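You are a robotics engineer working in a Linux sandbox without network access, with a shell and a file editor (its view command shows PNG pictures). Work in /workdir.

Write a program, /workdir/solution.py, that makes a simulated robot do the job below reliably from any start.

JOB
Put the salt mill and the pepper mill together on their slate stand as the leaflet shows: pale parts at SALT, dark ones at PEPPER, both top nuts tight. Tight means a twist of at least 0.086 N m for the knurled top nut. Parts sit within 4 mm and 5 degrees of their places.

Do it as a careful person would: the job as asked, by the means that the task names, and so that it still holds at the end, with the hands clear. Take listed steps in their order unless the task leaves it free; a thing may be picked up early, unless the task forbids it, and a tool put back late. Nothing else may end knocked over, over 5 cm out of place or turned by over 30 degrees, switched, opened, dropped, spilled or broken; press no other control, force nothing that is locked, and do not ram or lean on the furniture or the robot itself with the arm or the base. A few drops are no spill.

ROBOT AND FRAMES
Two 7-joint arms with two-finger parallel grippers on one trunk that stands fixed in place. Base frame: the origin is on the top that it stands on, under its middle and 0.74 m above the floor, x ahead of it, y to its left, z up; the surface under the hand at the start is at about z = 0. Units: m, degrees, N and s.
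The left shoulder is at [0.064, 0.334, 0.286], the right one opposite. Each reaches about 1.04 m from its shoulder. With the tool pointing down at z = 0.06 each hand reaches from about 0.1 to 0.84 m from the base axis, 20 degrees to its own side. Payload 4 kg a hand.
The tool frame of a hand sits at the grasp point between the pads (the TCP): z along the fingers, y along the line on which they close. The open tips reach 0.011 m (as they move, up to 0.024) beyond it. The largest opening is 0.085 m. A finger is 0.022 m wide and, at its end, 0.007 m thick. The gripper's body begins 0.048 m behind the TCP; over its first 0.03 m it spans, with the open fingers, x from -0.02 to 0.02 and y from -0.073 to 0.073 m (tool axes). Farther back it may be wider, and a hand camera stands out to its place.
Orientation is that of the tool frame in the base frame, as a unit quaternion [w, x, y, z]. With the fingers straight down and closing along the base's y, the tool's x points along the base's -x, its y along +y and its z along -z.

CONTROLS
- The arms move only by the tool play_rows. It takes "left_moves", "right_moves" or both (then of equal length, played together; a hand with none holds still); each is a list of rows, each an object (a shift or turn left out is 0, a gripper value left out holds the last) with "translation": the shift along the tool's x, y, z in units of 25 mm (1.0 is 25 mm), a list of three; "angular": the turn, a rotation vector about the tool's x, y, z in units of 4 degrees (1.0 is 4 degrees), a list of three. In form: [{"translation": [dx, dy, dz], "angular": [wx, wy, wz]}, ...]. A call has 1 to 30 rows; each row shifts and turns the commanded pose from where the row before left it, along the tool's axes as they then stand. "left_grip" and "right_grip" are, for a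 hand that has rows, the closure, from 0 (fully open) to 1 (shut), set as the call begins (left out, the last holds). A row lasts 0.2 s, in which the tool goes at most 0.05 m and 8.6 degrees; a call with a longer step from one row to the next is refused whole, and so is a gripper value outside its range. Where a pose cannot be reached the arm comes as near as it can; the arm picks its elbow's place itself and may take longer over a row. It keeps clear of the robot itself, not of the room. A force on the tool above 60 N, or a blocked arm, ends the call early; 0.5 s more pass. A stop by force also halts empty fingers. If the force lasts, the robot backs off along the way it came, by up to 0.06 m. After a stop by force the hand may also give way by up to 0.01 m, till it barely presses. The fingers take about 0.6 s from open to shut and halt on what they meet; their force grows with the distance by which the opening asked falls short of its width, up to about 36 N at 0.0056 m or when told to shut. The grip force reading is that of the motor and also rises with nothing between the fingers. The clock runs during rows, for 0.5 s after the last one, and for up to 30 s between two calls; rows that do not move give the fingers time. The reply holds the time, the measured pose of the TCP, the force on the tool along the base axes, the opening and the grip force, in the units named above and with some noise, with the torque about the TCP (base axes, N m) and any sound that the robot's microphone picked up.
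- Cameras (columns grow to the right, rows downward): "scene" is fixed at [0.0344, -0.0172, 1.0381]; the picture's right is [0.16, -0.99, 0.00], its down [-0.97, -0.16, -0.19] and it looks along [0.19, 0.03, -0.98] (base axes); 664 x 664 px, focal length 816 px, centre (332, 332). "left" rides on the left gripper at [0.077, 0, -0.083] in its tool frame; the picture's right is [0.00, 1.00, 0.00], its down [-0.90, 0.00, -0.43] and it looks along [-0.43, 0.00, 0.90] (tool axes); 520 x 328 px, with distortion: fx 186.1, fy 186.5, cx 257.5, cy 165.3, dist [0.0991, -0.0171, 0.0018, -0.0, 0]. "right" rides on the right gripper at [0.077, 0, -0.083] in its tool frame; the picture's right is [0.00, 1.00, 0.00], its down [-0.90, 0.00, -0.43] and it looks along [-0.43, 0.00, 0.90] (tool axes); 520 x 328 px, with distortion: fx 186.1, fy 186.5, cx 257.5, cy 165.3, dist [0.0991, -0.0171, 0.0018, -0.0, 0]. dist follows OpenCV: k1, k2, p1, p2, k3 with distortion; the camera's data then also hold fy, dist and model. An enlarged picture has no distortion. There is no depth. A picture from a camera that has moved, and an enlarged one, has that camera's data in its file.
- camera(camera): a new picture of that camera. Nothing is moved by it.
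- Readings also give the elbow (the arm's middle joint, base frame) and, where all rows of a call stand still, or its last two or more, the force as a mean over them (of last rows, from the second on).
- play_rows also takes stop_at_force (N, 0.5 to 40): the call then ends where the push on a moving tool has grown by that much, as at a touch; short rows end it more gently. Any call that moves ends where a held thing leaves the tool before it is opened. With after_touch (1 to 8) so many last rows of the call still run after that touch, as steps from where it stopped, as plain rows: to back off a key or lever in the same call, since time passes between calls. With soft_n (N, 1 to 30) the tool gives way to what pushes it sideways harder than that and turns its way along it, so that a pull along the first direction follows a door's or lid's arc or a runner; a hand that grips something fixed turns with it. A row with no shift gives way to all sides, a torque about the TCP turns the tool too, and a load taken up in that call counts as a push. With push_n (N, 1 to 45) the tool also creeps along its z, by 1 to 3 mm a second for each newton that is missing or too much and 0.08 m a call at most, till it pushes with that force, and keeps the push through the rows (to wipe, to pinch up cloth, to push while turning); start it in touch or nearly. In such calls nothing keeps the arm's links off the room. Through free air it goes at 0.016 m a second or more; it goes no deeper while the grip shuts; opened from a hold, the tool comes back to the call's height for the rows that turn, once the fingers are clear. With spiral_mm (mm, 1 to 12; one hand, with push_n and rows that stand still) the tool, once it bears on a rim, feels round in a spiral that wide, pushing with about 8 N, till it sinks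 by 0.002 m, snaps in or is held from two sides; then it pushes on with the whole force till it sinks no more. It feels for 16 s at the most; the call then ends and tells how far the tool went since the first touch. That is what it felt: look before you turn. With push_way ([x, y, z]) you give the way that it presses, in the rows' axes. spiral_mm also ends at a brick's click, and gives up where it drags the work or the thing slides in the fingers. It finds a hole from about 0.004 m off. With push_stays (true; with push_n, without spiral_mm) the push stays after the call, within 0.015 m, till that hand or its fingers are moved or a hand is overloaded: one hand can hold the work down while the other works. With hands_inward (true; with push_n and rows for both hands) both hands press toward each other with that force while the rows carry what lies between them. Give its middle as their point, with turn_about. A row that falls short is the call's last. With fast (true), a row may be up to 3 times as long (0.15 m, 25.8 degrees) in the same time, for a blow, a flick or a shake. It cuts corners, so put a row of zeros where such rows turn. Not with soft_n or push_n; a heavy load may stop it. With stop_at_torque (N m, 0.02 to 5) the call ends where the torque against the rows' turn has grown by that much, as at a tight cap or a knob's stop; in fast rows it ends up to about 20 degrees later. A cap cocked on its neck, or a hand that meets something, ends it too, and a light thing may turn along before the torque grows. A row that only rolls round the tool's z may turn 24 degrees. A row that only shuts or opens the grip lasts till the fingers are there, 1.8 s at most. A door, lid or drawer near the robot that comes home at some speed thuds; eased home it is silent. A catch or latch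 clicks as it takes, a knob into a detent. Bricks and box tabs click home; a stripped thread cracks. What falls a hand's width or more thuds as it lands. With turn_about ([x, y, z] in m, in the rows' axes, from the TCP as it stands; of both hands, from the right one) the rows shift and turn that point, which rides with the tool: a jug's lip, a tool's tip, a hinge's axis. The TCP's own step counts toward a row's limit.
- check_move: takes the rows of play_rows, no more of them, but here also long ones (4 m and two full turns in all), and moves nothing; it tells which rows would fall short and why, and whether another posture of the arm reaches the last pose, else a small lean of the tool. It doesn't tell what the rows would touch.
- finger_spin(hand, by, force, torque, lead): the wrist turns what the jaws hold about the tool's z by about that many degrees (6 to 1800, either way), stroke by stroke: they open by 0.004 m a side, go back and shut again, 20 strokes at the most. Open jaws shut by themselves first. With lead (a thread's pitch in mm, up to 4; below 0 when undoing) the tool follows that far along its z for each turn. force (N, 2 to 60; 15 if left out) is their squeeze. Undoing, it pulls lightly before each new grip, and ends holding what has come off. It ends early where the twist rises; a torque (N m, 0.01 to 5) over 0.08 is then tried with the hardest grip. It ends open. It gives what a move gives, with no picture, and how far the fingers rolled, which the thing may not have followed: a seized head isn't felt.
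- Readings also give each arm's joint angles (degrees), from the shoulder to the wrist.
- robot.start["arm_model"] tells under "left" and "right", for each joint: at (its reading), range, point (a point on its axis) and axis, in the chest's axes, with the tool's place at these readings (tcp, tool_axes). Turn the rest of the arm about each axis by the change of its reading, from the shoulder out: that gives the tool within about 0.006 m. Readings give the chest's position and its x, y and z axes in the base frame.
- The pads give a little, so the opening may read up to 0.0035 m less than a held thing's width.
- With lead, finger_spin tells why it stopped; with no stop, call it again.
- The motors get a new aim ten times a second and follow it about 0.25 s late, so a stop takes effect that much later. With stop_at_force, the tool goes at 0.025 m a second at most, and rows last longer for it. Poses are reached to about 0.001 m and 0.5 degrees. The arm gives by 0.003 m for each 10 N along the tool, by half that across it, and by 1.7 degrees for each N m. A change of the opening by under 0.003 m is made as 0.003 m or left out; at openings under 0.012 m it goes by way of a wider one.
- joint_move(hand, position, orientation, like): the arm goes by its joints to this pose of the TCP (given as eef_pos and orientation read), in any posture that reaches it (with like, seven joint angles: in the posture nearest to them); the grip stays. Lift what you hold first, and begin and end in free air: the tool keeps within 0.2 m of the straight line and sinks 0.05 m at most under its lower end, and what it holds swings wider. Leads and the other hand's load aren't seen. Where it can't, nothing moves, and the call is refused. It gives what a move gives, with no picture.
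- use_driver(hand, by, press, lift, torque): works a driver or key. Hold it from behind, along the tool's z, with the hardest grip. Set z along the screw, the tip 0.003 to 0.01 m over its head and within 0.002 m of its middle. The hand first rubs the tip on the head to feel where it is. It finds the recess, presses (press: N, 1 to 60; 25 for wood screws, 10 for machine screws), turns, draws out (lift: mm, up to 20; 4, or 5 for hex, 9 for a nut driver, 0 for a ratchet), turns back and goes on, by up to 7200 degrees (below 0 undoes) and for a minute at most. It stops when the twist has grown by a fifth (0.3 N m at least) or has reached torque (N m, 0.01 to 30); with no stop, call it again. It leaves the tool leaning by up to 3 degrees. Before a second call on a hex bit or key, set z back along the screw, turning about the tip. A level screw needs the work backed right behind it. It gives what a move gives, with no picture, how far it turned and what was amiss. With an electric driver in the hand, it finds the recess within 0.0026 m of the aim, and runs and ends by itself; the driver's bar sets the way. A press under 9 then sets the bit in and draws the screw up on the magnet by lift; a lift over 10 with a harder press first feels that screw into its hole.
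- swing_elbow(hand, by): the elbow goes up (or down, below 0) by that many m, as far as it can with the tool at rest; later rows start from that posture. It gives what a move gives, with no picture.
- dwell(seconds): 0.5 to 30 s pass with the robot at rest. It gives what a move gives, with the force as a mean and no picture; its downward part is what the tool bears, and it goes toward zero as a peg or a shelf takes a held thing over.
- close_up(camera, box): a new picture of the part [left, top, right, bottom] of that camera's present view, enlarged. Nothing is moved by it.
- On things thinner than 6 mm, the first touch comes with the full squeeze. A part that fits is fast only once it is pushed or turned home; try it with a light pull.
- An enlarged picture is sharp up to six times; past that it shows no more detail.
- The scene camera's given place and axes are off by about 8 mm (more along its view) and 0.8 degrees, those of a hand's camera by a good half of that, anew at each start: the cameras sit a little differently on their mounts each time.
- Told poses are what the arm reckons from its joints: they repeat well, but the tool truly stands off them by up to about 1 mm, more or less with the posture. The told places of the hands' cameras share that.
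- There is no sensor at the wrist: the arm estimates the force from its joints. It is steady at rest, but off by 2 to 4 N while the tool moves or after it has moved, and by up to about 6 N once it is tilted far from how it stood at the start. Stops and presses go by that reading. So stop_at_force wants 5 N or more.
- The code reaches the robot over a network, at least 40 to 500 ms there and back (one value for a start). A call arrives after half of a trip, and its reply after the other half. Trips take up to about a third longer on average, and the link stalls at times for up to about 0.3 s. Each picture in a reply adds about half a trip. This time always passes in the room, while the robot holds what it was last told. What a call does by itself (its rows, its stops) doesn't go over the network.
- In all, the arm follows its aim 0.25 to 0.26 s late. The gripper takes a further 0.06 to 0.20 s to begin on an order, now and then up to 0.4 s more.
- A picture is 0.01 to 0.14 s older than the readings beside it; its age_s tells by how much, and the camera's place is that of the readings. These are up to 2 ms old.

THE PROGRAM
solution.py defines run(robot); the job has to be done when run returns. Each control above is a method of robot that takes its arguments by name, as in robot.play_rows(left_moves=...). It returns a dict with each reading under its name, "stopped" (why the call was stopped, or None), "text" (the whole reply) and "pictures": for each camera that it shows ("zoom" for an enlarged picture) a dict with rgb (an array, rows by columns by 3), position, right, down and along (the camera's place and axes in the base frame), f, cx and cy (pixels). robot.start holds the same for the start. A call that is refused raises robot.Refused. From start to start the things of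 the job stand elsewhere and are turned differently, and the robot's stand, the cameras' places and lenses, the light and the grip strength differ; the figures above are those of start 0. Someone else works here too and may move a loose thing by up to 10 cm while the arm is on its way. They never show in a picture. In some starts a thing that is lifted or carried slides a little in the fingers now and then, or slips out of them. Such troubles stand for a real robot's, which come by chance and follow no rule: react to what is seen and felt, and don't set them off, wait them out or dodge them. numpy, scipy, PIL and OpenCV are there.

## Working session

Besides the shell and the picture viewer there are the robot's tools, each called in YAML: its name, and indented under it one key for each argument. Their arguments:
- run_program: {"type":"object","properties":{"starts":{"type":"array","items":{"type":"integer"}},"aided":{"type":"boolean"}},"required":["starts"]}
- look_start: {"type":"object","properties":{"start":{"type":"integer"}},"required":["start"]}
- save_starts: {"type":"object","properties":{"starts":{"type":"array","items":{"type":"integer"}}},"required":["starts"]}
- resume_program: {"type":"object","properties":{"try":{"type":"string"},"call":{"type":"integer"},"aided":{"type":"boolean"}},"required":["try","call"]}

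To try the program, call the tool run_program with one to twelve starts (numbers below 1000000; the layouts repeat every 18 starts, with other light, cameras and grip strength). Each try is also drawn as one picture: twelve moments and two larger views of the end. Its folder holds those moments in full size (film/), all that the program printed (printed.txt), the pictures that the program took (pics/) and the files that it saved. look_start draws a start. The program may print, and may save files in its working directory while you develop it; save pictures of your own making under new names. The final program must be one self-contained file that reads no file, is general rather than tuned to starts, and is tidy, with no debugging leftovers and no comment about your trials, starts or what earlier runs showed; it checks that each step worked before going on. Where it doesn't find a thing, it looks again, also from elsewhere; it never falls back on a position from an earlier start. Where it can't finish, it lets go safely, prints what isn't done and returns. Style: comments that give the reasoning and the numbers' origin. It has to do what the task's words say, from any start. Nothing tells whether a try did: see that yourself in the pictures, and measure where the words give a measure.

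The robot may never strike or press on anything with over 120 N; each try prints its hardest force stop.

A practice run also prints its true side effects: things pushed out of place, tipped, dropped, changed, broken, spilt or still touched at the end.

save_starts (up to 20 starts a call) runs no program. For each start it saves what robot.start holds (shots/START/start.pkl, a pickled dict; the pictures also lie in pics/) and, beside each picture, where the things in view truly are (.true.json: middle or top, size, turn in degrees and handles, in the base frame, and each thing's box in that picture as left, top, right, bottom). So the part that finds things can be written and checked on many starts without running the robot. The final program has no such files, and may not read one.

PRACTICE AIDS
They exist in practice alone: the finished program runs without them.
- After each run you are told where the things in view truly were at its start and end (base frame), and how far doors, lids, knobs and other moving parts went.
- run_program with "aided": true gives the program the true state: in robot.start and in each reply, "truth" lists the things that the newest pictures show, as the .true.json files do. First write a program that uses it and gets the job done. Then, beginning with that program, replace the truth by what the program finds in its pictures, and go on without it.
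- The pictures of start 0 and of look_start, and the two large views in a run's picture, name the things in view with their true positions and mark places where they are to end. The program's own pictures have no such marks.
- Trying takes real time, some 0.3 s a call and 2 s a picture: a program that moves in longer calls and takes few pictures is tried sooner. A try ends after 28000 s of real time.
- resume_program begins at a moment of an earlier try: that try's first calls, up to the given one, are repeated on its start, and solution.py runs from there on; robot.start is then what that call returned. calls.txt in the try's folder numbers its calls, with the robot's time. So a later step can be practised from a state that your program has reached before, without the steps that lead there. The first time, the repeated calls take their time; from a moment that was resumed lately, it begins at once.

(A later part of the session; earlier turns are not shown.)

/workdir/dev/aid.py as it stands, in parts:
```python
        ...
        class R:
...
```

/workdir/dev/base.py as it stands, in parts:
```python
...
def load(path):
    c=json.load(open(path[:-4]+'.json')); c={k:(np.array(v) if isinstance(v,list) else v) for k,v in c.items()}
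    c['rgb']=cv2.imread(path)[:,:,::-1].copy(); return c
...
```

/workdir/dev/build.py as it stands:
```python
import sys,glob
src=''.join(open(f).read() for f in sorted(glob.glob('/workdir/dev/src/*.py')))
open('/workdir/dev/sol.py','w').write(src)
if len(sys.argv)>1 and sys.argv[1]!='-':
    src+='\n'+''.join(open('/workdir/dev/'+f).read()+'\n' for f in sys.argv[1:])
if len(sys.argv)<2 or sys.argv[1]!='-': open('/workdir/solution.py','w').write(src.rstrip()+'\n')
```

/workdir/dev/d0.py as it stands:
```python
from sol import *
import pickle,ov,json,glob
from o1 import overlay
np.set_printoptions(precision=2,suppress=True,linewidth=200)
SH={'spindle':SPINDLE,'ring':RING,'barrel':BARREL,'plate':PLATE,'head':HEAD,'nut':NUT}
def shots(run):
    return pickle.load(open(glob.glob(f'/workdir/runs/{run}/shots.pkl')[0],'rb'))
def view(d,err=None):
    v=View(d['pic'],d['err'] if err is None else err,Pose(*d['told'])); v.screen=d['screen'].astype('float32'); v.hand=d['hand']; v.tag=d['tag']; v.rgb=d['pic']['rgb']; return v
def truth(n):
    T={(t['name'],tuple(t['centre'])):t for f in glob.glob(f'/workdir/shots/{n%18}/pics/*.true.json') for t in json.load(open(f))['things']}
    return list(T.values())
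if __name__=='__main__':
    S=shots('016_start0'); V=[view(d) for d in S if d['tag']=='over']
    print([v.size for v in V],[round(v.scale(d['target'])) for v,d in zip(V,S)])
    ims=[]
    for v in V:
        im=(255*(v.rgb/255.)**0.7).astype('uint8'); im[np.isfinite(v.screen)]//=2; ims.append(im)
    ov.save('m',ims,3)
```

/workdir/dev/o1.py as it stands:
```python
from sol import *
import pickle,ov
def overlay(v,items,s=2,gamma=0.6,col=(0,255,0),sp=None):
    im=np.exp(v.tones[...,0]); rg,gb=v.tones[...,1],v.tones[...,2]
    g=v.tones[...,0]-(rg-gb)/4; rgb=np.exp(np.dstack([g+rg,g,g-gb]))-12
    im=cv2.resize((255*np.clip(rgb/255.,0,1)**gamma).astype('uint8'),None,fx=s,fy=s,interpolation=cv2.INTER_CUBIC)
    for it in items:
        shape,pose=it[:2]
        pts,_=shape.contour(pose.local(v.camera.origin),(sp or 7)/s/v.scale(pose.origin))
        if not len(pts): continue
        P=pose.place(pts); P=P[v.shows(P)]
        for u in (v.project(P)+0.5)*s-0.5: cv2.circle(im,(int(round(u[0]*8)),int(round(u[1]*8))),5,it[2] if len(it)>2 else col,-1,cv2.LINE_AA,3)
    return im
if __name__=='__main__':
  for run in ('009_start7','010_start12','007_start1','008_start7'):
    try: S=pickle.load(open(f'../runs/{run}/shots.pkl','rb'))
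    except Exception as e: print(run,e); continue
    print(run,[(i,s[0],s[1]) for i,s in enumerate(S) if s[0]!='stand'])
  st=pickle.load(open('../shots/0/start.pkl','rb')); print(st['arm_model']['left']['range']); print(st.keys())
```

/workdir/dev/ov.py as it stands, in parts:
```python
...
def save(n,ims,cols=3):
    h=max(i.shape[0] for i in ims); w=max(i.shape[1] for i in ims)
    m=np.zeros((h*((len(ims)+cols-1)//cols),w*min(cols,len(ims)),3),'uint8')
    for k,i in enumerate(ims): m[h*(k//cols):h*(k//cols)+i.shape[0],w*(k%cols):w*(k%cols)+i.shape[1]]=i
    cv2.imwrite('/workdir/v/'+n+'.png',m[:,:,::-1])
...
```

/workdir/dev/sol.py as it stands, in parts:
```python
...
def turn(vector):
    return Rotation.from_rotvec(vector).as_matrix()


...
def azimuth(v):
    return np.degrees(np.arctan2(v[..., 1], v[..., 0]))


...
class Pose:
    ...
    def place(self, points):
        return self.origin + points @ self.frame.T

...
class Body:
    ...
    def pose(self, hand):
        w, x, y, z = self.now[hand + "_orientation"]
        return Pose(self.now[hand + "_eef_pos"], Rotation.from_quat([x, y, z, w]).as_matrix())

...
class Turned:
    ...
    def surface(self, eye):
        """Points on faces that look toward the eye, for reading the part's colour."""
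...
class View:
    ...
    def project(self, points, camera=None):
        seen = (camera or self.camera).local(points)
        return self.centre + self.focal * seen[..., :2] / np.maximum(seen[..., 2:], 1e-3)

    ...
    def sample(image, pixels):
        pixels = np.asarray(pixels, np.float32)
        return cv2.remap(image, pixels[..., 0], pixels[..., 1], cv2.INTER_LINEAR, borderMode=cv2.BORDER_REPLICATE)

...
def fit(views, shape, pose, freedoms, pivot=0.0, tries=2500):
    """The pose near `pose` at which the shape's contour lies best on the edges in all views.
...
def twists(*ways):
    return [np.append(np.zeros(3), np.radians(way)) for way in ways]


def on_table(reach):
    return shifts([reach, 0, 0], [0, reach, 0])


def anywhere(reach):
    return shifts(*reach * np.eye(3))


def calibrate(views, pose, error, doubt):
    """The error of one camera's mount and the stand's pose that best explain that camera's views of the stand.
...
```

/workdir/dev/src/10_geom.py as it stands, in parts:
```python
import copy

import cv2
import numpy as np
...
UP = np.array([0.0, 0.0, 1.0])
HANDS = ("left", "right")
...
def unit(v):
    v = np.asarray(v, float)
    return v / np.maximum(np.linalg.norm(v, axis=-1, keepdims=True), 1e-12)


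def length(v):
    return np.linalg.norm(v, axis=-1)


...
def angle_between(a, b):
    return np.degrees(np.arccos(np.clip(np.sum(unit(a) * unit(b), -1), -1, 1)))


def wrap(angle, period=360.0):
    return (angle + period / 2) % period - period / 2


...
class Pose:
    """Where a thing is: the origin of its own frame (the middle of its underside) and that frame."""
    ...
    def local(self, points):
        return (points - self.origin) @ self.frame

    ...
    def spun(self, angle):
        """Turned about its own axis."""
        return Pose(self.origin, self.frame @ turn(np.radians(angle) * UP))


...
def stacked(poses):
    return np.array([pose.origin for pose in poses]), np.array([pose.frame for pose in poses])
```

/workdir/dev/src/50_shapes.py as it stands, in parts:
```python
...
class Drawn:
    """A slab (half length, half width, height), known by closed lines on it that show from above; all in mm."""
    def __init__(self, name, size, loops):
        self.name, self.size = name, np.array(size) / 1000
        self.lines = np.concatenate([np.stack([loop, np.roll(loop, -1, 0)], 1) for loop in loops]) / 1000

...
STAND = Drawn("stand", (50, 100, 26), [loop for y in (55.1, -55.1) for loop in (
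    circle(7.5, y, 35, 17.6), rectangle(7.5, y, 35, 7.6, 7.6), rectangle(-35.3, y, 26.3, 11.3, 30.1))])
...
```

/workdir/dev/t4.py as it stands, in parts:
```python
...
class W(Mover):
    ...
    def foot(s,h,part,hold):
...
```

View /workdir/v/m.png

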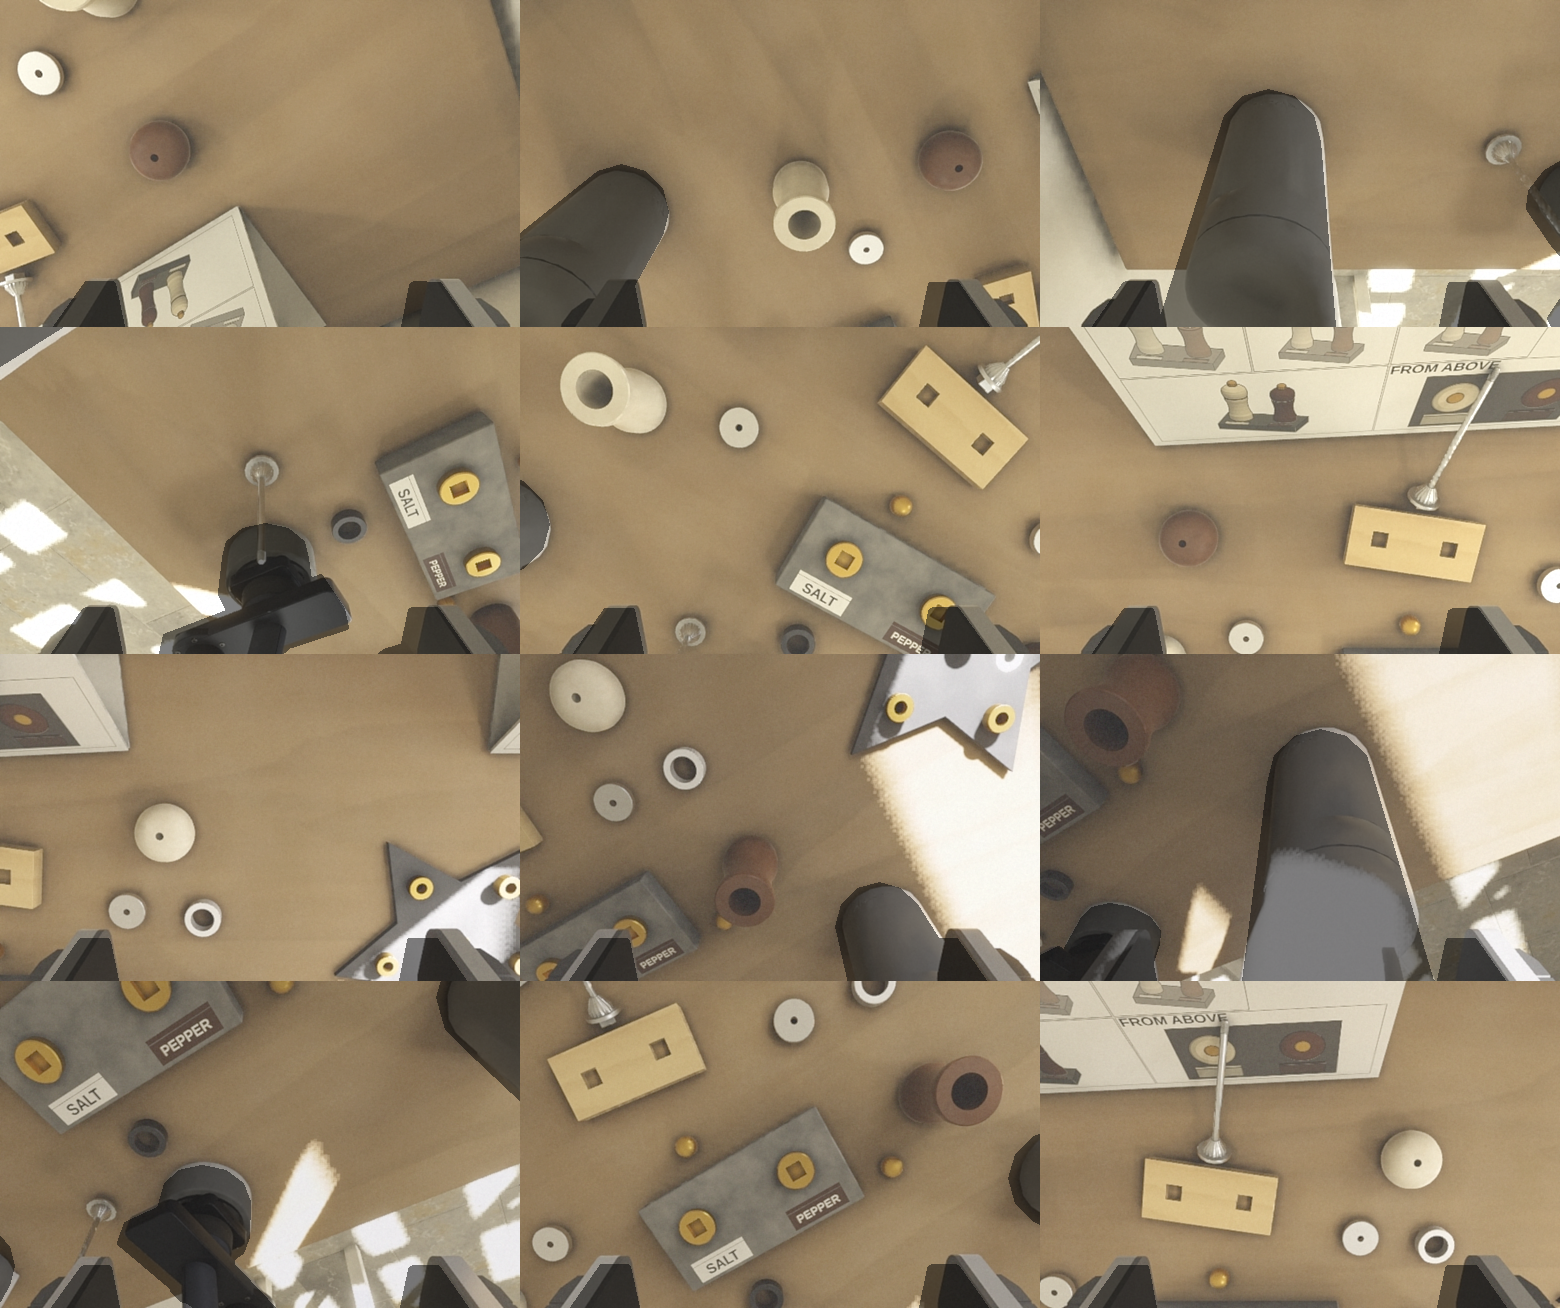

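```bash
cd /workdir/dev; cat > src/65_scan.py <<'E'
# ---------------------------------------------------------------- searching pictures for a shape

@functools.lru_cache(maxsize=None)
def outlines(shape):
    """48 points of the contour and their directions, for an eye in the shape's xz plane at 0, 4 ... 180 degrees off z."""
    table = []
    for angle in np.radians(np.arange(0.1, 181, 4)):
        eye = 0.4 * np.array([np.sin(angle), 0, np.cos(angle)]) + shape.height / 2 * UP
        contour = np.array(shape.contour(eye, 0.001))
        table.append(contour[:, np.linspace(0, contour.shape[1] - 1, 48).astype(int)])
    return np.array(table, np.float32)


def nearness(view):
    """For twelve directions, how near each pixel lies to an edge that runs so; less what clutter alone would give."""
    channel = np.argmax(np.hypot(*view.slopes), 2)[..., None]
    right, down = (np.take_along_axis(slope, channel, 2)[..., 0] for slope in view.slopes)
    crest = cv2.Canny((16 * right).astype(np.int16), (16 * down).astype(np.int16), 16 * 3, 16 * 5, L2gradient=True) > 0
    runs, maps = np.degrees(np.arctan2(right, -down)), []
    for direction in range(0, 180, 15):
        elsewhere = ~crest | (np.abs(wrap(runs - direction, 180)) > 16)
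        maps.append(cv2.distanceTransform(elsewhere.astype(np.uint8), cv2.DIST_L2, 3))
    # Trial poses lie a few millimetres apart, so an edge counts within about 2.2 mm on the table.
    blur = 0.0022 * view.focal / (view.camera.origin[2] / max(-view.camera.axis[2], 0.5))
    maps = np.exp(-0.5 * np.square(np.minimum(np.array(maps) / blur, 6)))
    return maps - cv2.GaussianBlur(maps.mean(0), (0, 0), 4 * blur)


def rate(view, maps, shape, origins, frames, stride):
    """For many poses at once: the summed nearness of the outline to edges, and the share of it that shows."""
    camera, table = view.camera, outlines(shape)[:, :, ::stride]
    origins = camera.local(origins).astype(np.float32)
    frames = (camera.frame.T @ frames).astype(np.float32)
    if isinstance(shape, Turned):
        axis = frames[:, :, 2]
        eye = -origins - shape.height / 2 * axis
        side = unit(np.cross(axis, eye))
        frames = np.stack([np.cross(side, axis), side, axis], -1).astype(np.float32)
        table = table[np.rint(angle_between(axis, eye) / 4).astype(int)]
    else:
        table = table[:1]
    x, y, z = np.moveaxis(frames @ np.swapaxes(table[:, 0], 1, 2) + origins[:, :, None], 1, 0)
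    u, v, w = np.moveaxis(frames @ np.swapaxes(table[:, 1], 1, 2), 1, 0)
    z = np.maximum(z, 0.01)
    direction = np.rint(np.arctan2(v * z - y * w, u * z - x * w) * (12 / np.pi)).astype(int) % 12
    column, row = (np.rint(float(middle) + view.focal * a / z).astype(int) for middle, a in zip(view.centre, (x, y)))
    shows = (column >= 0) & (column < view.size[0]) & (row >= 0) & (row < view.size[1])
    column, row = column * shows, row * shows
    shows &= z < view.screen[row, column]
    return (maps[direction, row, column] * shows).mean(1), shows.mean(1)


def scan(views, shape, spots, rests, count):
    """The `count` likeliest poses of the shape, at least 2 cm apart, among all `rests` put at all `spots`."""
    maps = [nearness(view) for view in views]
    offsets, frames = stacked(rests)
    shown = [view.shows(spots + min(shape.height, 0.04) / 2 * UP) | (shape is LEAFLET) for view in views]
    spot, rest = (a.ravel() for a in np.meshgrid(np.flatnonzero(np.any(shown, 0)), np.arange(len(rests)), indexing="ij"))
    # A quarter of the outline sorts out most poses; the rest get all of it.
    for stride, keep in ((4, 6000), (1, 1500)):
        credit, share = np.zeros((2, len(spot)))
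        for view, near, inside in zip(views, maps, shown):
            chosen = np.flatnonzero(inside[spot])
            for batch in np.array_split(chosen, len(chosen) // 4000 + 1):
                gain, shows = rate(view, near, shape, spots[spot[batch]] + offsets[rest[batch]], frames[rest[batch]], stride)
                credit[batch] += gain
                share[batch] += shows
        best = np.argsort(-credit / (share + 0.5))[:keep]
        spot, rest = spot[best], rest[best]
    poses = []
    while len(spot) and len(poses) < count:
        poses.append(Pose(spots[spot[0]] + offsets[rest[0]], frames[rest[0]]))
        poses[-1].score=(credit/(share+0.5))[best[0]]
        apart = length(spots[spot] - spots[spot[0]]) > 0.02
        spot, rest, best = spot[apart], rest[apart], best[apart]
    return poses


def grid(low, high, step):
    """Points on the table."""
    x, y = np.meshgrid(np.arange(low[0], high[0], step), np.arange(low[1], high[1], step))
    return np.column_stack([x.ravel(), y.ravel(), np.zeros(x.size)])


E
python3 - <<'E'
p='/workdir/dev/src/10_geom.py'; s=open(p).read(); s=s.replace("import copy\n","import copy\nimport functools\n"); open(p,'w').write(s)
p='/workdir/dev/src/50_shapes.py'; s=open(p).read()
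s=s.replace("""        self.name, self.size = name, np.array(size) / 1000
""","""        self.name, self.size, self.height = name, np.array(size) / 1000, size[2] / 1000
""")
s=s.rstrip('\n')+"""
# Of the leaflet, which leans back by 20 degrees, only the lowest 8 cm show from above. Its origin is on its foot.
LEAFLET = Drawn("leaflet", (0, 210, 265), [np.array([(29, 210, 80), (0, 210, 0), (0, -210, 0), (29, -210, 80),
                                                     (0, -210, 0), (0, 210, 0)])])


"""
open(p,'w').write(s)
E
python3 build.py -; cat > d1.py <<'E'
from d0 import *
import time,sys
cal={}
for n in (0,1,2,3,4,5,6,7,8,14):
    S=shots(f'016_start{n}'); V=[view(d) for d in S]; T=truth(n); t0=time.time()
    ts=np.array([t for t in T if 'slate' in t['name']][0]['centre'])*[1,1,0]
    spots=grid((0.1,-0.25),(0.45,0.25),0.005); rests=[Pose([0,0,0]).spun(a) for a in range(0,360,4)]
    out=[]
    for v in V:
        if v.tag!='over': continue
        c=scan([v],STAND,spots,rests,1)
        if c:
            p,m,sh=fit([v],STAND,c[0],anywhere(0.01)+twists(4*UP)); out.append((m*sh,p,c[0].score))
    out.sort(key=lambda a:-a[0]); print(n,[(round(a,2),round(c,2),round(length(p.origin-ts)*1e3)) for a,p,c in out[:6]],round(time.time()-t0,1))
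    P=Pose(out[0][1].origin*[1,1,0],out[0][1].frame)
    for h in HANDS:
        e,st,k=calibrate([v for v in V if v.hand==h and v.tag=='far'],P,np.zeros(6),0.02)
        e2,st2,k2=calibrate([v for v in V if v.hand==h and v.tag!='over'],st,e,0.004)
        print('  ',h,k,e[:3]*1e3,np.degrees(e[3:]),(st.origin-ts)*1e3,'|',k2,e2[:3]*1e3,np.degrees(e2[3:]),(st2.origin-ts)*1e3)
        cal[n,h]=(e,e2,st2.origin,st2.frame)
pickle.dump(cal,open('cal.pkl','wb'))
E
time python3 d1.py
```

```text
0 [(np.float64(0.96), np.float64(0.37), 8), (np.float64(0.95), np.float64(0.45), 9), (np.float64(0.85), np.float64(0.46), 8), (np.float64(0.72), np.float64(0.44), 10), (np.float64(0.3), np.float64(0.23), 111), (np.float64(0.3), np.float64(0.18), 166)] 5.7
   left 4 [-0.62  7.13  1.71] [ 0.42 -0.66  0.08] [-0.17  0.42  3.41] | 8 [-2.87  3.72  3.75] [-0.15 -0.27  0.21] [0.64 1.78 0.2 ]
   right 4 [-2.8   5.83  6.79] [-0.07  0.09  0.05] [-0.22  0.32 -0.16] | 8 [-2.74  5.96  6.15] [-0.08  0.09  0.03] [-0.14  0.21  0.37]
1 [(np.float64(0.97), np.float64(0.45), 5), (np.float64(0.94), np.float64(0.4), 5), (np.float64(0.72), np.float64(0.37), 4), (np.float64(0.46), np.float64(0.36), 7), (np.float64(0.39), np.float64(0.27), 5), (np.float64(0.39), np.float64(0.26), 4)] 3.8
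   left 4 [-2.24 -2.31 -3.39] [-0.11 -0.19  0.1 ] [ 0.35  0.65 -0.72] | 8 [-2.18 -1.97 -3.93] [-0.08 -0.19  0.08] [ 0.43  0.38 -0.08]
   right 4 [ 3.77  3.07 -1.62] [ 0.33  0.11 -0.15] [ 0.57  0.5  -0.7 ] | 8 [ 4.45  3.39 -2.22] [ 0.35  0.02 -0.15] [ 0.62  0.19 -0.04]
2 [(np.float64(0.94), np.float64(0.45), 4), (np.float64(0.85), np.float64(0.4), 8), (np.float64(0.81), np.float64(0.44), 5), (np.float64(0.69), np.float64(0.34), 4), (np.float64(0.55), np.float64(0.29), 8), (np.float64(0.27), np.float64(0.14), 277)] 5.5
   left 4 [ 0.25  4.36 -3.21] [-0.08 -0.37  0.38] [0.51 0.21 0.9 ] | 8 [ 0.03  4.31 -2.12] [-0.02 -0.35  0.44] [ 0.69  0.27 -0.2 ]
   right 4 [ 1.5  -1.06 -2.76] [-0.25 -0.06  0.13] [ 0.31  0.52 -1.35] | 8 [ 1.36 -1.2  -3.01] [-0.29 -0.04  0.15] [ 0.39  0.55 -1.1 ]
3 [(np.float64(0.93), np.float64(0.33), 7), (np.float64(0.92), np.float64(0.48), 12), (np.float64(0.76), np.float64(0.43), 6), (np.float64(0.62), np.float64(0.35), 12), (np.float64(0.4), np.float64(0.27), 14), (np.float64(0.27), np.float64(0.19), 25)] 3.8
   left 4 [1.23 3.04 3.95] [-0.28  0.26 -0.33] [ 1.1  -0.28  0.59] | 8 [1.65 2.97 4.09] [-0.28  0.21 -0.33] [1.09 0.05 0.19]
   right 4 [ 7.52 -1.74 -0.97] [-0.33  0.55 -0.39] [0.5  0.01 0.43] | 8 [ 6.55 -2.05 -0.56] [-0.35  0.69 -0.37] [ 0.48  0.06 -0.15]
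4 [(np.float64(0.99), np.float64(0.41), 7), (np.float64(0.98), np.float64(0.37), 6), (np.float64(0.81), np.float64(0.42), 6), (np.float64(0.73), np.float64(0.39), 6), (np.float64(0.39), np.float64(0.23), 5), (np.float64(0.23), np.float64(0.17), 18)] 5.1
   left 4 [-1.65 -2.15 -5.57] [-0.12  0.1  -0.18] [ 0.02  0.53 -1.22] | 8 [-1.5  -2.14 -6.82] [-0.18  0.08 -0.2 ] [-0.02  0.34  0.21]
   right 4 [-0.42  3.98  2.78] [-0.2   0.05  0.09] [ 0.57 -0.37  0.11] | 8 [-0.35  4.55  2.73] [-0.1   0.05  0.08] [ 0.53 -0.3   0.26]
5 [(np.float64(0.95), np.float64(0.41), 13), (np.float64(0.95), np.float64(0.38), 3), (np.float64(0.92), np.float64(0.3), 14), (np.float64(0.64), np.float64(0.4), 2), (np.float64(0.3), np.float64(0.17), 145), (np.float64(0.24), np.float64(0.16), 188)] 5.0
   left 4 [ 2.73  0.32 -0.79] [ 0.36 -0.2   0.16] [ 0.65  0.17 -0.22] | 8 [ 2.34  0.02 -1.16] [ 0.29 -0.14  0.17] [0.52 0.16 0.08]
   right 4 [ 3.77 -1.   11.46] [0.08 0.26 0.18] [ 0.97 -0.   -0.98] | 8 [ 3.55 -1.05 10.84] [0.04 0.3  0.16] [ 0.88 -0.13 -0.39]
6 [(np.float64(0.99), np.float64(0.46), 10), (np.float64(0.92), np.float64(0.37), 7), (np.float64(0.88), np.float64(0.38), 10), (np.float64(0.43), np.float64(0.35), 8), (np.float64(0.42), np.float64(0.25), 6), (np.float64(0.21), np.float64(0.19), 88)] 5.1
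   left 4 [ 0.86 -2.52 -7.42] [-0.05  0.01  0.  ] [ 0.62 -0.19 -0.66] | 8 [ 1.53 -1.59 -9.27] [ 0.03 -0.07 -0.06] [ 0.3  -0.63  1.15]
   right 4 [-3.46  1.41 -5.38] [-0.07 -0.09 -0.06] [ 0.22 -0.31  0.71] | 8 [-3.6   1.3  -4.89] [-0.05 -0.07 -0.06] [ 0.21 -0.16  0.14]
7 [(np.float64(0.95), np.float64(0.42), 12), (np.float64(0.9), np.float64(0.34), 7), (np.float64(0.8), np.float64(0.43), 8), (np.float64(0.77), np.float64(0.35), 12), (np.float64(0.62), np.float64(0.33), 12), (np.float64(0.2), np.float64(0.17), 127)] 5.4
   left 4 [ 1.79 -2.63 -2.56] [ 0.23  0.66 -0.02] [0.24 0.15 1.87] | 8 [ 1.95 -2.17 -1.91] [0.37 0.63 0.02] [0.36 0.17 1.16]
   right 4 [ 5.13 -6.42 -4.47] [ 0.21 -0.03  0.07] [ 0.68 -0.12 -1.29] | 8 [ 6.78 -7.7  -4.96] [-0.07 -0.25  0.03] [ 0.22  0.11 -1.15]
8 [(np.float64(0.98), np.float64(0.47), 9), (np.float64(0.96), np.float64(0.45), 9), (np.float64(0.46), np.float64(0.26), 10), (np.float64(0.4), np.float64(0.26), 7), (np.float64(0.39), np.float64(0.29), 8), (np.float64(0.36), np.float64(0.23), 9)] 4.0
   left 4 [-6.11 -1.65 -3.58] [0.16 0.13 0.89] [ 1.01  0.21 -1.89] | 8 [-6.5  -2.01 -4.98] [0.02 0.2  0.86] [ 0.72  0.05 -0.53]
   right 4 [ 6.15  4.77 -6.18] [ 0.36  0.17 -0.36] [ 0.36 -0.87  1.81] | 8 [ 5.04  3.49 -4.3 ] [ 0.27  0.31 -0.35] [ 0.44 -0.28 -0.23]
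14 [(np.float64(0.98), np.float64(0.38), 10), (np.float64(0.92), np.float64(0.31), 11), (np.float64(0.61), np.float64(0.28), 10), (np.float64(0.51), np.float64(0.37), 9), (np.float64(0.36), np.float64(0.22), 11), (np.float64(0.36), np.float64(0.26), 10)] 3.9
   left 4 [6.3  3.85 0.86] [-0.65 -0.25  0.11] [0.47 0.68 0.08] | 8 [6.66 4.06 0.7 ] [-0.62 -0.3   0.09] [0.32 0.65 0.26]
   right 4 [2.06 3.25 8.01] [0.47 0.61 0.03] [-0.27 -0.17  0.31] | 8 [2.12 3.43 7.87] [0.5  0.6  0.04] [-0.25 -0.19  0.4 ]
real	1m28.178s
user	2m13.480s
sys	0m1.049s
```

```bash
cd /workdir/dev; cat > d2.py <<'E'
from d0 import *
import time,sys
cal=pickle.load(open('cal.pkl','rb'))
def colour(views,shape,pose):
    out=[]
    for v in views:
        P=pose.place(shape.surface(pose.local(v.camera.origin))); P=P[v.shows(P)]
        if len(P)>5: out.append(np.median(v.sample(v.tones,v.project(P)[None])[0],0))
    return np.median(out,0) if out else np.zeros(3)
for n in map(int,sys.argv[1:]):
    S=shots(f'016_start{n}'); V=[view(d,cal[n,d['hand']][0]) for d in S if d['tag']!='near']; T=truth(n)
    spots=grid((-0.05,-0.42),(0.58,0.45),0.003); print('start',n)
    for name,sh in SH.items():
        t0=time.time(); C=scan(V,sh,spots,[Pose([0,0,0])],6); t1=time.time(); out=[]
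        for c in C:
            p,m,share=fit(V,sh,c,on_table(0.004))
            t=min(T,key=lambda t:length((t['centre']-p.origin)[:2])); d=length((t['centre']-p.origin)[:2])*1e3
            out.append((f'*{d:.1f}' if name in t['name'] and d<8 else t['name'].split()[-1][:4] if d<40 else '-')+f' {c.score:.2f}/{m:.2f}')
        print(f'  {name:8}',' | '.join(out),round(t1-t0,1),round(time.time()-t1,1))
E
export OMP_NUM_THREADS=1 OPENBLAS_NUM_THREADS=1; python3 d2.py 0 1 2 3 4 > /tmp/a & python3 d2.py 5 6 7 8 14 > /tmp/b; wait; cat /tmp/a /tmp/b
```

```text
start 0
  spindle  *1.9 0.44/0.64 | ring 0.28/0.35 | ring 0.26/0.30 | nut 0.23/0.18 | plat 0.21/0.25 | nut 0.20/0.20 2.7 1.0
  ring     *0.7 0.54/0.59 | *0.6 0.53/0.86 | spin 0.37/0.44 | plat 0.35/0.44 | plat 0.35/0.44 | nut 0.22/0.19 2.1 0.6
  barrel   *1.4 0.60/0.76 | *0.4 0.52/0.62 | head 0.15/0.21 | plat 0.15/0.14 | - 0.14/0.25 | - 0.14/0.34 2.1 1.3
  plate    *0.5 0.59/0.68 | *1.0 0.59/0.73 | ring 0.50/0.67 | ring 0.50/0.49 | spin 0.45/0.49 | head 0.22/0.23 2.4 0.7
  head     *1.5 0.64/0.96 | *0.8 0.55/0.63 | barr 0.32/0.50 | barr 0.27/0.33 | - 0.24/0.35 | barr 0.20/0.18 2.2 1.2
  nut      *1.1 0.60/0.61 | ring 0.44/0.58 | *0.3 0.44/0.62 | spin 0.33/0.53 | ring 0.29/0.31 | - 0.26/0.33 2.7 0.8
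start 1
  spindle  *0.2 0.47/0.71 | *0.4 0.41/0.77 | ring 0.32/0.34 | plat 0.26/0.27 | ring 0.25/0.30 | nut 0.24/0.25 2.2 0.9
  ring     *0.8 0.61/0.85 | *0.3 0.51/0.88 | spin 0.42/0.48 | plat 0.39/0.46 | plat 0.38/0.43 | spin 0.37/0.44 2.1 0.5
  barrel   *0.7 0.68/0.86 | *0.3 0.58/0.76 | head 0.18/0.23 | head 0.16/0.28 | head 0.16/0.25 | - 0.14/0.21 2.1 1.5
  plate    *0.9 0.69/0.86 | *0.6 0.61/0.79 | ring 0.50/0.60 | ring 0.47/0.64 | spin 0.43/0.60 | spin 0.42/0.49 2.2 0.6
  head     *1.6 0.60/0.61 | *0.9 0.60/0.97 | barr 0.34/0.44 | barr 0.34/0.44 | - 0.24/0.57 | ring 0.19/0.29 2.0 0.9
  nut      *0.4 0.59/0.78 | *0.4 0.58/0.74 | - 0.44/0.65 | - 0.40/0.53 | spin 0.36/0.46 | spin 0.35/0.49 2.0 0.6
start 2
  spindle  *0.8 0.49/0.68 | *0.8 0.46/0.69 | ring 0.27/0.35 | ring 0.26/0.30 | nut 0.24/0.30 | plat 0.23/0.23 2.2 1.0
  ring     *0.9 0.57/0.80 | *0.3 0.54/0.82 | spin 0.43/0.45 | spin 0.42/0.49 | plat 0.39/0.39 | plat 0.36/0.41 2.3 0.7
  barrel   *1.0 0.68/0.84 | *1.5 0.48/0.74 | head 0.16/0.21 | spin 0.14/0.19 | head 0.14/0.35 | head 0.13/0.15 2.4 1.3
  plate    *0.3 0.70/0.76 | *0.8 0.68/0.77 | ring 0.50/0.64 | ring 0.50/0.60 | spin 0.46/0.55 | spin 0.44/0.50 2.2 0.9
  head     *0.6 0.65/0.85 | *0.5 0.53/0.64 | barr 0.39/0.43 | barr 0.26/0.32 | barr 0.21/0.24 | - 0.20/0.48 2.5 1.1
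  nut      *0.4 0.59/0.73 | *1.2 0.51/0.59 | ring 0.39/0.51 | spin 0.33/0.54 | spin 0.32/0.45 | ring 0.30/0.53 2.5 0.8
start 3
  spindle  *0.5 0.52/0.71 | *0.5 0.44/0.65 | ring 0.30/0.28 | ring 0.27/0.28 | nut 0.26/0.23 | nut 0.22/0.20 2.0 0.9
  ring     *0.5 0.65/0.78 | *0.2 0.55/0.77 | spin 0.42/0.49 | spin 0.38/0.46 | plat 0.35/0.41 | plat 0.35/0.43 2.1 0.7
  barrel   *0.8 0.67/0.83 | *0.3 0.56/0.71 | head 0.20/0.28 | head 0.17/0.20 | - 0.13/0.22 | - 0.13/0.25 2.0 1.3
  plate    *0.8 0.63/0.78 | *0.2 0.60/0.70 | ring 0.52/0.47 | ring 0.50/0.63 | spin 0.44/0.47 | spin 0.43/0.52 2.0 0.8
  head     *0.7 0.63/0.91 | *1.2 0.50/0.62 | barr 0.36/0.43 | barr 0.31/0.43 | ring 0.19/0.22 | - 0.17/0.37 2.4 1.1
  nut      *0.4 0.54/0.66 | *1.3 0.53/0.67 | - 0.44/0.63 | - 0.41/0.53 | - 0.36/0.46 | ring 0.35/0.39 2.3 0.6
start 4
  spindle  *0.5 0.49/0.66 | *1.6 0.46/0.78 | ring 0.30/0.35 | ring 0.27/0.30 | plat 0.23/0.32 | plat 0.21/0.23 2.2 1.1
  ring     *1.1 0.62/0.87 | *0.7 0.58/0.78 | spin 0.40/0.47 | spin 0.40/0.36 | plat 0.39/0.43 | plat 0.38/0.41 2.5 0.6
  barrel   *0.8 0.64/0.85 | *0.2 0.57/0.64 | head 0.19/0.25 | head 0.15/0.25 | - 0.12/0.16 | plat 0.12/0.16 2.2 1.8
  plate    *0.3 0.66/0.81 | *0.4 0.66/0.78 | ring 0.54/0.62 | ring 0.49/0.52 | spin 0.44/0.47 | spin 0.41/0.39 2.4 0.7
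  head     *0.6 0.71/0.91 | *0.9 0.54/0.58 | barr 0.35/0.36 | barr 0.30/0.43 | plat 0.22/0.31 | plat 0.20/0.20 2.2 1.1
  nut      *0.4 0.66/0.72 | *1.1 0.53/0.67 | - 0.49/0.72 | - 0.43/0.53 | ring 0.39/0.58 | spin 0.36/0.54 2.5 0.8
start 5
  spindle  *0.4 0.48/0.75 | *0.7 0.42/0.76 | ring 0.34/0.39 | nut 0.28/0.27 | ring 0.27/0.33 | nut 0.26/0.35 2.6 0.9
  ring     *0.7 0.61/0.89 | *0.1 0.55/0.85 | spin 0.47/0.55 | plat 0.38/0.39 | plat 0.38/0.34 | spin 0.38/0.40 2.4 0.9
  barrel   *0.7 0.58/0.70 | *0.1 0.57/0.86 | head 0.16/0.22 | - 0.15/0.38 | - 0.15/0.21 | - 0.15/0.30 2.3 2.0
  plate    *0.6 0.73/0.77 | *0.2 0.67/0.79 | ring 0.54/0.62 | ring 0.52/0.67 | spin 0.48/0.55 | spin 0.41/0.43 2.5 0.8
  head     *0.5 0.58/0.92 | *0.9 0.56/0.56 | barr 0.35/0.45 | barr 0.34/0.42 | plat 0.19/0.20 | - 0.19/0.32 2.3 1.1
  nut      *0.5 0.55/0.63 | *1.0 0.53/0.71 | ring 0.43/0.57 | ring 0.38/0.44 | spin 0.35/0.55 | spin 0.34/0.48 2.7 0.9
start 6
  spindle  *1.3 0.47/0.65 | *1.5 0.46/0.67 | ring 0.28/0.34 | ring 0.28/0.29 | plat 0.20/0.26 | nut 0.19/0.19 2.6 1.4
  ring     *1.2 0.56/0.84 | *0.7 0.51/0.71 | spin 0.39/0.39 | plat 0.35/0.40 | spin 0.35/0.41 | plat 0.31/0.44 2.8 0.6
  barrel   *0.7 0.58/0.85 | *0.6 0.54/0.67 | head 0.19/0.24 | head 0.14/0.13 | ring 0.12/0.17 | - 0.12/0.15 2.1 1.3
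  plate    *0.5 0.64/0.73 | *1.1 0.60/0.80 | ring 0.47/0.60 | ring 0.47/0.55 | spin 0.45/0.46 | spin 0.39/0.43 2.2 0.6
  head     *0.9 0.65/0.83 | *0.7 0.54/0.53 | barr 0.36/0.40 | - 0.33/0.53 | barr 0.26/0.34 | - 0.19/0.46 2.0 0.8
  nut      *1.2 0.63/0.72 | *1.2 0.51/0.67 | ring 0.43/0.58 | - 0.43/0.62 | - 0.41/0.54 | spin 0.36/0.47 2.3 0.9
start 7
  spindle  *0.7 0.46/0.67 | *1.0 0.42/0.59 | ring 0.30/0.33 | ring 0.29/0.35 | nut 0.26/0.26 | nut 0.23/0.27 2.4 1.3
  ring     *0.3 0.59/0.68 | *1.2 0.56/0.70 | spin 0.43/0.48 | plat 0.40/0.39 | spin 0.39/0.41 | plat 0.35/0.45 2.1 0.7
  barrel   *0.2 0.71/0.79 | *1.2 0.57/0.68 | head 0.21/0.30 | head 0.17/0.20 | - 0.13/0.32 | ring 0.12/0.17 2.4 1.5
  plate    *0.4 0.67/0.70 | *0.5 0.57/0.73 | ring 0.54/0.57 | ring 0.51/0.57 | spin 0.43/0.48 | spin 0.41/0.44 2.3 0.7
  head     *1.0 0.70/0.90 | *0.5 0.60/0.66 | barr 0.39/0.47 | barr 0.33/0.43 | - 0.22/0.50 | ring 0.21/0.22 2.2 0.9
  nut      *0.4 0.58/0.68 | *0.4 0.54/0.63 | spin 0.34/0.48 | ring 0.33/0.34 | ring 0.28/0.30 | spin 0.26/0.42 2.1 0.7
start 8
  spindle  *1.4 0.48/0.71 | *0.6 0.47/0.69 | ring 0.27/0.32 | nut 0.23/0.20 | - 0.23/0.25 | plat 0.22/0.27 2.2 0.9
  ring     *0.2 0.58/0.71 | *0.5 0.43/0.68 | spin 0.39/0.49 | spin 0.38/0.44 | plat 0.36/0.45 | plat 0.33/0.37 2.0 0.5
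  barrel   *0.6 0.68/0.88 | *0.9 0.55/0.62 | head 0.22/0.27 | head 0.19/0.24 | head 0.14/0.14 | - 0.13/0.17 2.0 1.6
  plate    *0.4 0.65/0.74 | *1.1 0.60/0.68 | ring 0.48/0.57 | spin 0.44/0.50 | spin 0.41/0.53 | ring 0.38/0.56 2.6 0.9
  head     *0.5 0.68/0.82 | *1.6 0.52/0.56 | barr 0.35/0.45 | barr 0.34/0.33 | - 0.29/0.38 | plat 0.18/0.14 2.7 1.2
  nut      *1.2 0.61/0.66 | *0.8 0.58/0.78 | - 0.44/0.70 | - 0.39/0.55 | spin 0.36/0.51 | spin 0.32/0.50 2.3 0.7
start 14
  spindle  *0.6 0.54/0.68 | ring 0.29/0.30 | ring 0.26/0.33 | nut 0.23/0.25 | - 0.21/0.27 | plat 0.20/0.25 2.7 1.1
  ring     *0.5 0.53/0.76 | *1.2 0.52/0.83 | spin 0.40/0.37 | plat 0.32/0.40 | plat 0.30/0.46 | - 0.24/0.39 2.6 0.6
  barrel   *0.2 0.57/0.87 | *0.8 0.53/0.69 | head 0.20/0.28 | - 0.17/0.18 | head 0.13/0.19 | spin 0.13/0.27 2.2 1.7
  plate    *1.7 0.57/0.82 | *0.8 0.53/0.71 | ring 0.50/0.58 | ring 0.49/0.66 | spin 0.43/0.39 | barr 0.32/0.31 2.2 0.9
  head     *1.7 0.60/0.85 | *1.1 0.54/0.60 | barr 0.33/0.49 | barr 0.30/0.31 | - 0.21/0.33 | - 0.18/0.33 2.0 0.9
  nut      *0.6 0.58/0.73 | *1.3 0.56/0.67 | ring 0.44/0.57 | - 0.41/0.64 | - 0.40/0.53 | ring 0.35/0.40 2.0 0.6
```

```bash
cd /workdir/dev; cat > d3.py <<'E'
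from d0 import *
import time,sys
cal=pickle.load(open('cal.pkl','rb')); ims=[]
for n in (0,1,2,3,4,5,6,7,8,14):
    S=shots(f'016_start{n}'); V=[view(d,cal[n,d['hand']][0]) for d in S if d['tag']!='near']; T=truth(n); t0=time.time()
    t=[t for t in T if t['name']=='leaflet'][0]; R=turn([0,0,np.radians(t['yaw']+90)]); true=np.array(t['centre'])*[1,1,0]-R[:,0]*0.0965
    st=cal[n,'left'][2]
    C=scan(V,LEAFLET,grid((0.35,-0.95),(0.7,0.3),0.006),[Pose([0,0,0]).spun(a) for a in np.arange(-12,12.1,1.5)],30); out=[];P=[]
    for c in C[:1]+[c for c in C if c.origin[1]<C[0].origin[1]-0.42][:1]:
        p,m,share=fit(V,LEAFLET,c,on_table(0.006)+twists(1.5*UP)); P.append((LEAFLET,p))
        out.append(f'{c.score:.2f}/{m:.2f} {share:.2f} {(p.origin-true)*1e3} {azimuth(p.frame[:,0])-t["yaw"]-90:.1f} rel stand {p.origin-st}')
    print(n,out,round(time.time()-t0,1))
    if n<4:
        for k in (5,6,11): ims.append(overlay(V[k],P,1))
ov.save('m',ims,3)
E
python3 d3.py
```

```text
0 ['0.49/0.63 0.81 [0.23 2.7  0.  ] -0.7 rel stand [ 0.28  0.08 -0.  ]', '0.25/0.55 0.26 [ -81.93 -740.33    0.  ] 6.7 rel stand [ 0.19 -0.67 -0.  ]'] 5.9
1 ['0.56/0.80 0.81 [-0.05 -6.05  0.  ] 0.1 rel stand [ 0.28 -0.06  0.  ]', '0.27/0.64 0.28 [-129.94 -656.03    0.  ] -5.3 rel stand [ 0.15 -0.71  0.  ]'] 5.7
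2 ['0.56/0.80 0.92 [1.22 0.87 0.  ] -0.1 rel stand [ 0.26 -0.02  0.  ]'] 4.8
3 ['0.48/0.64 0.91 [-0.4  40.08  0.  ] 0.0 rel stand [ 0.25  0.09 -0.  ]', '0.23/0.55 0.31 [  64.66 -732.95    0.  ] 8.8 rel stand [ 0.32 -0.68 -0.  ]'] 4.7
4 ['0.55/0.77 0.78 [0.02 0.21 0.  ] 0.0 rel stand [ 0.27  0.01 -0.  ]', '0.23/0.66 0.28 [-100.16 -708.03    0.  ] -1.7 rel stand [ 0.17 -0.7  -0.  ]'] 5.2
5 ['0.52/0.81 0.84 [0.67 6.38 0.  ] -0.1 rel stand [ 0.27 -0.02 -0.  ]'] 5.9
6 ['0.53/0.75 0.76 [-0.24 -1.35  0.  ] -0.1 rel stand [ 0.27 -0.01 -0.  ]', '0.24/0.66 0.28 [ -99.54 -694.21    0.  ] -1.5 rel stand [ 0.17 -0.7  -0.  ]'] 4.6
7 ['0.57/0.74 0.78 [0.12 4.53 0.  ] -0.0 rel stand [ 0.27  0.04 -0.  ]', '0.27/0.65 0.23 [ -72.55 -728.49    0.  ] 5.9 rel stand [ 0.2  -0.69 -0.  ]'] 4.6
8 ['0.51/0.78 0.77 [0.71 7.95 0.  ] -0.3 rel stand [ 0.27 -0.    0.  ]', '0.24/0.52 0.29 [  36.66 -677.68    0.  ] 6.4 rel stand [ 0.3  -0.69  0.  ]'] 5.2
14 ['0.59/0.81 0.73 [-0.26  0.37  0.  ] -0.1 rel stand [ 0.28 -0.   -0.  ]', '0.24/0.64 0.28 [-103.91 -701.34    0.  ] 2.8 rel stand [ 0.18 -0.7  -0.  ]'] 5.7
```

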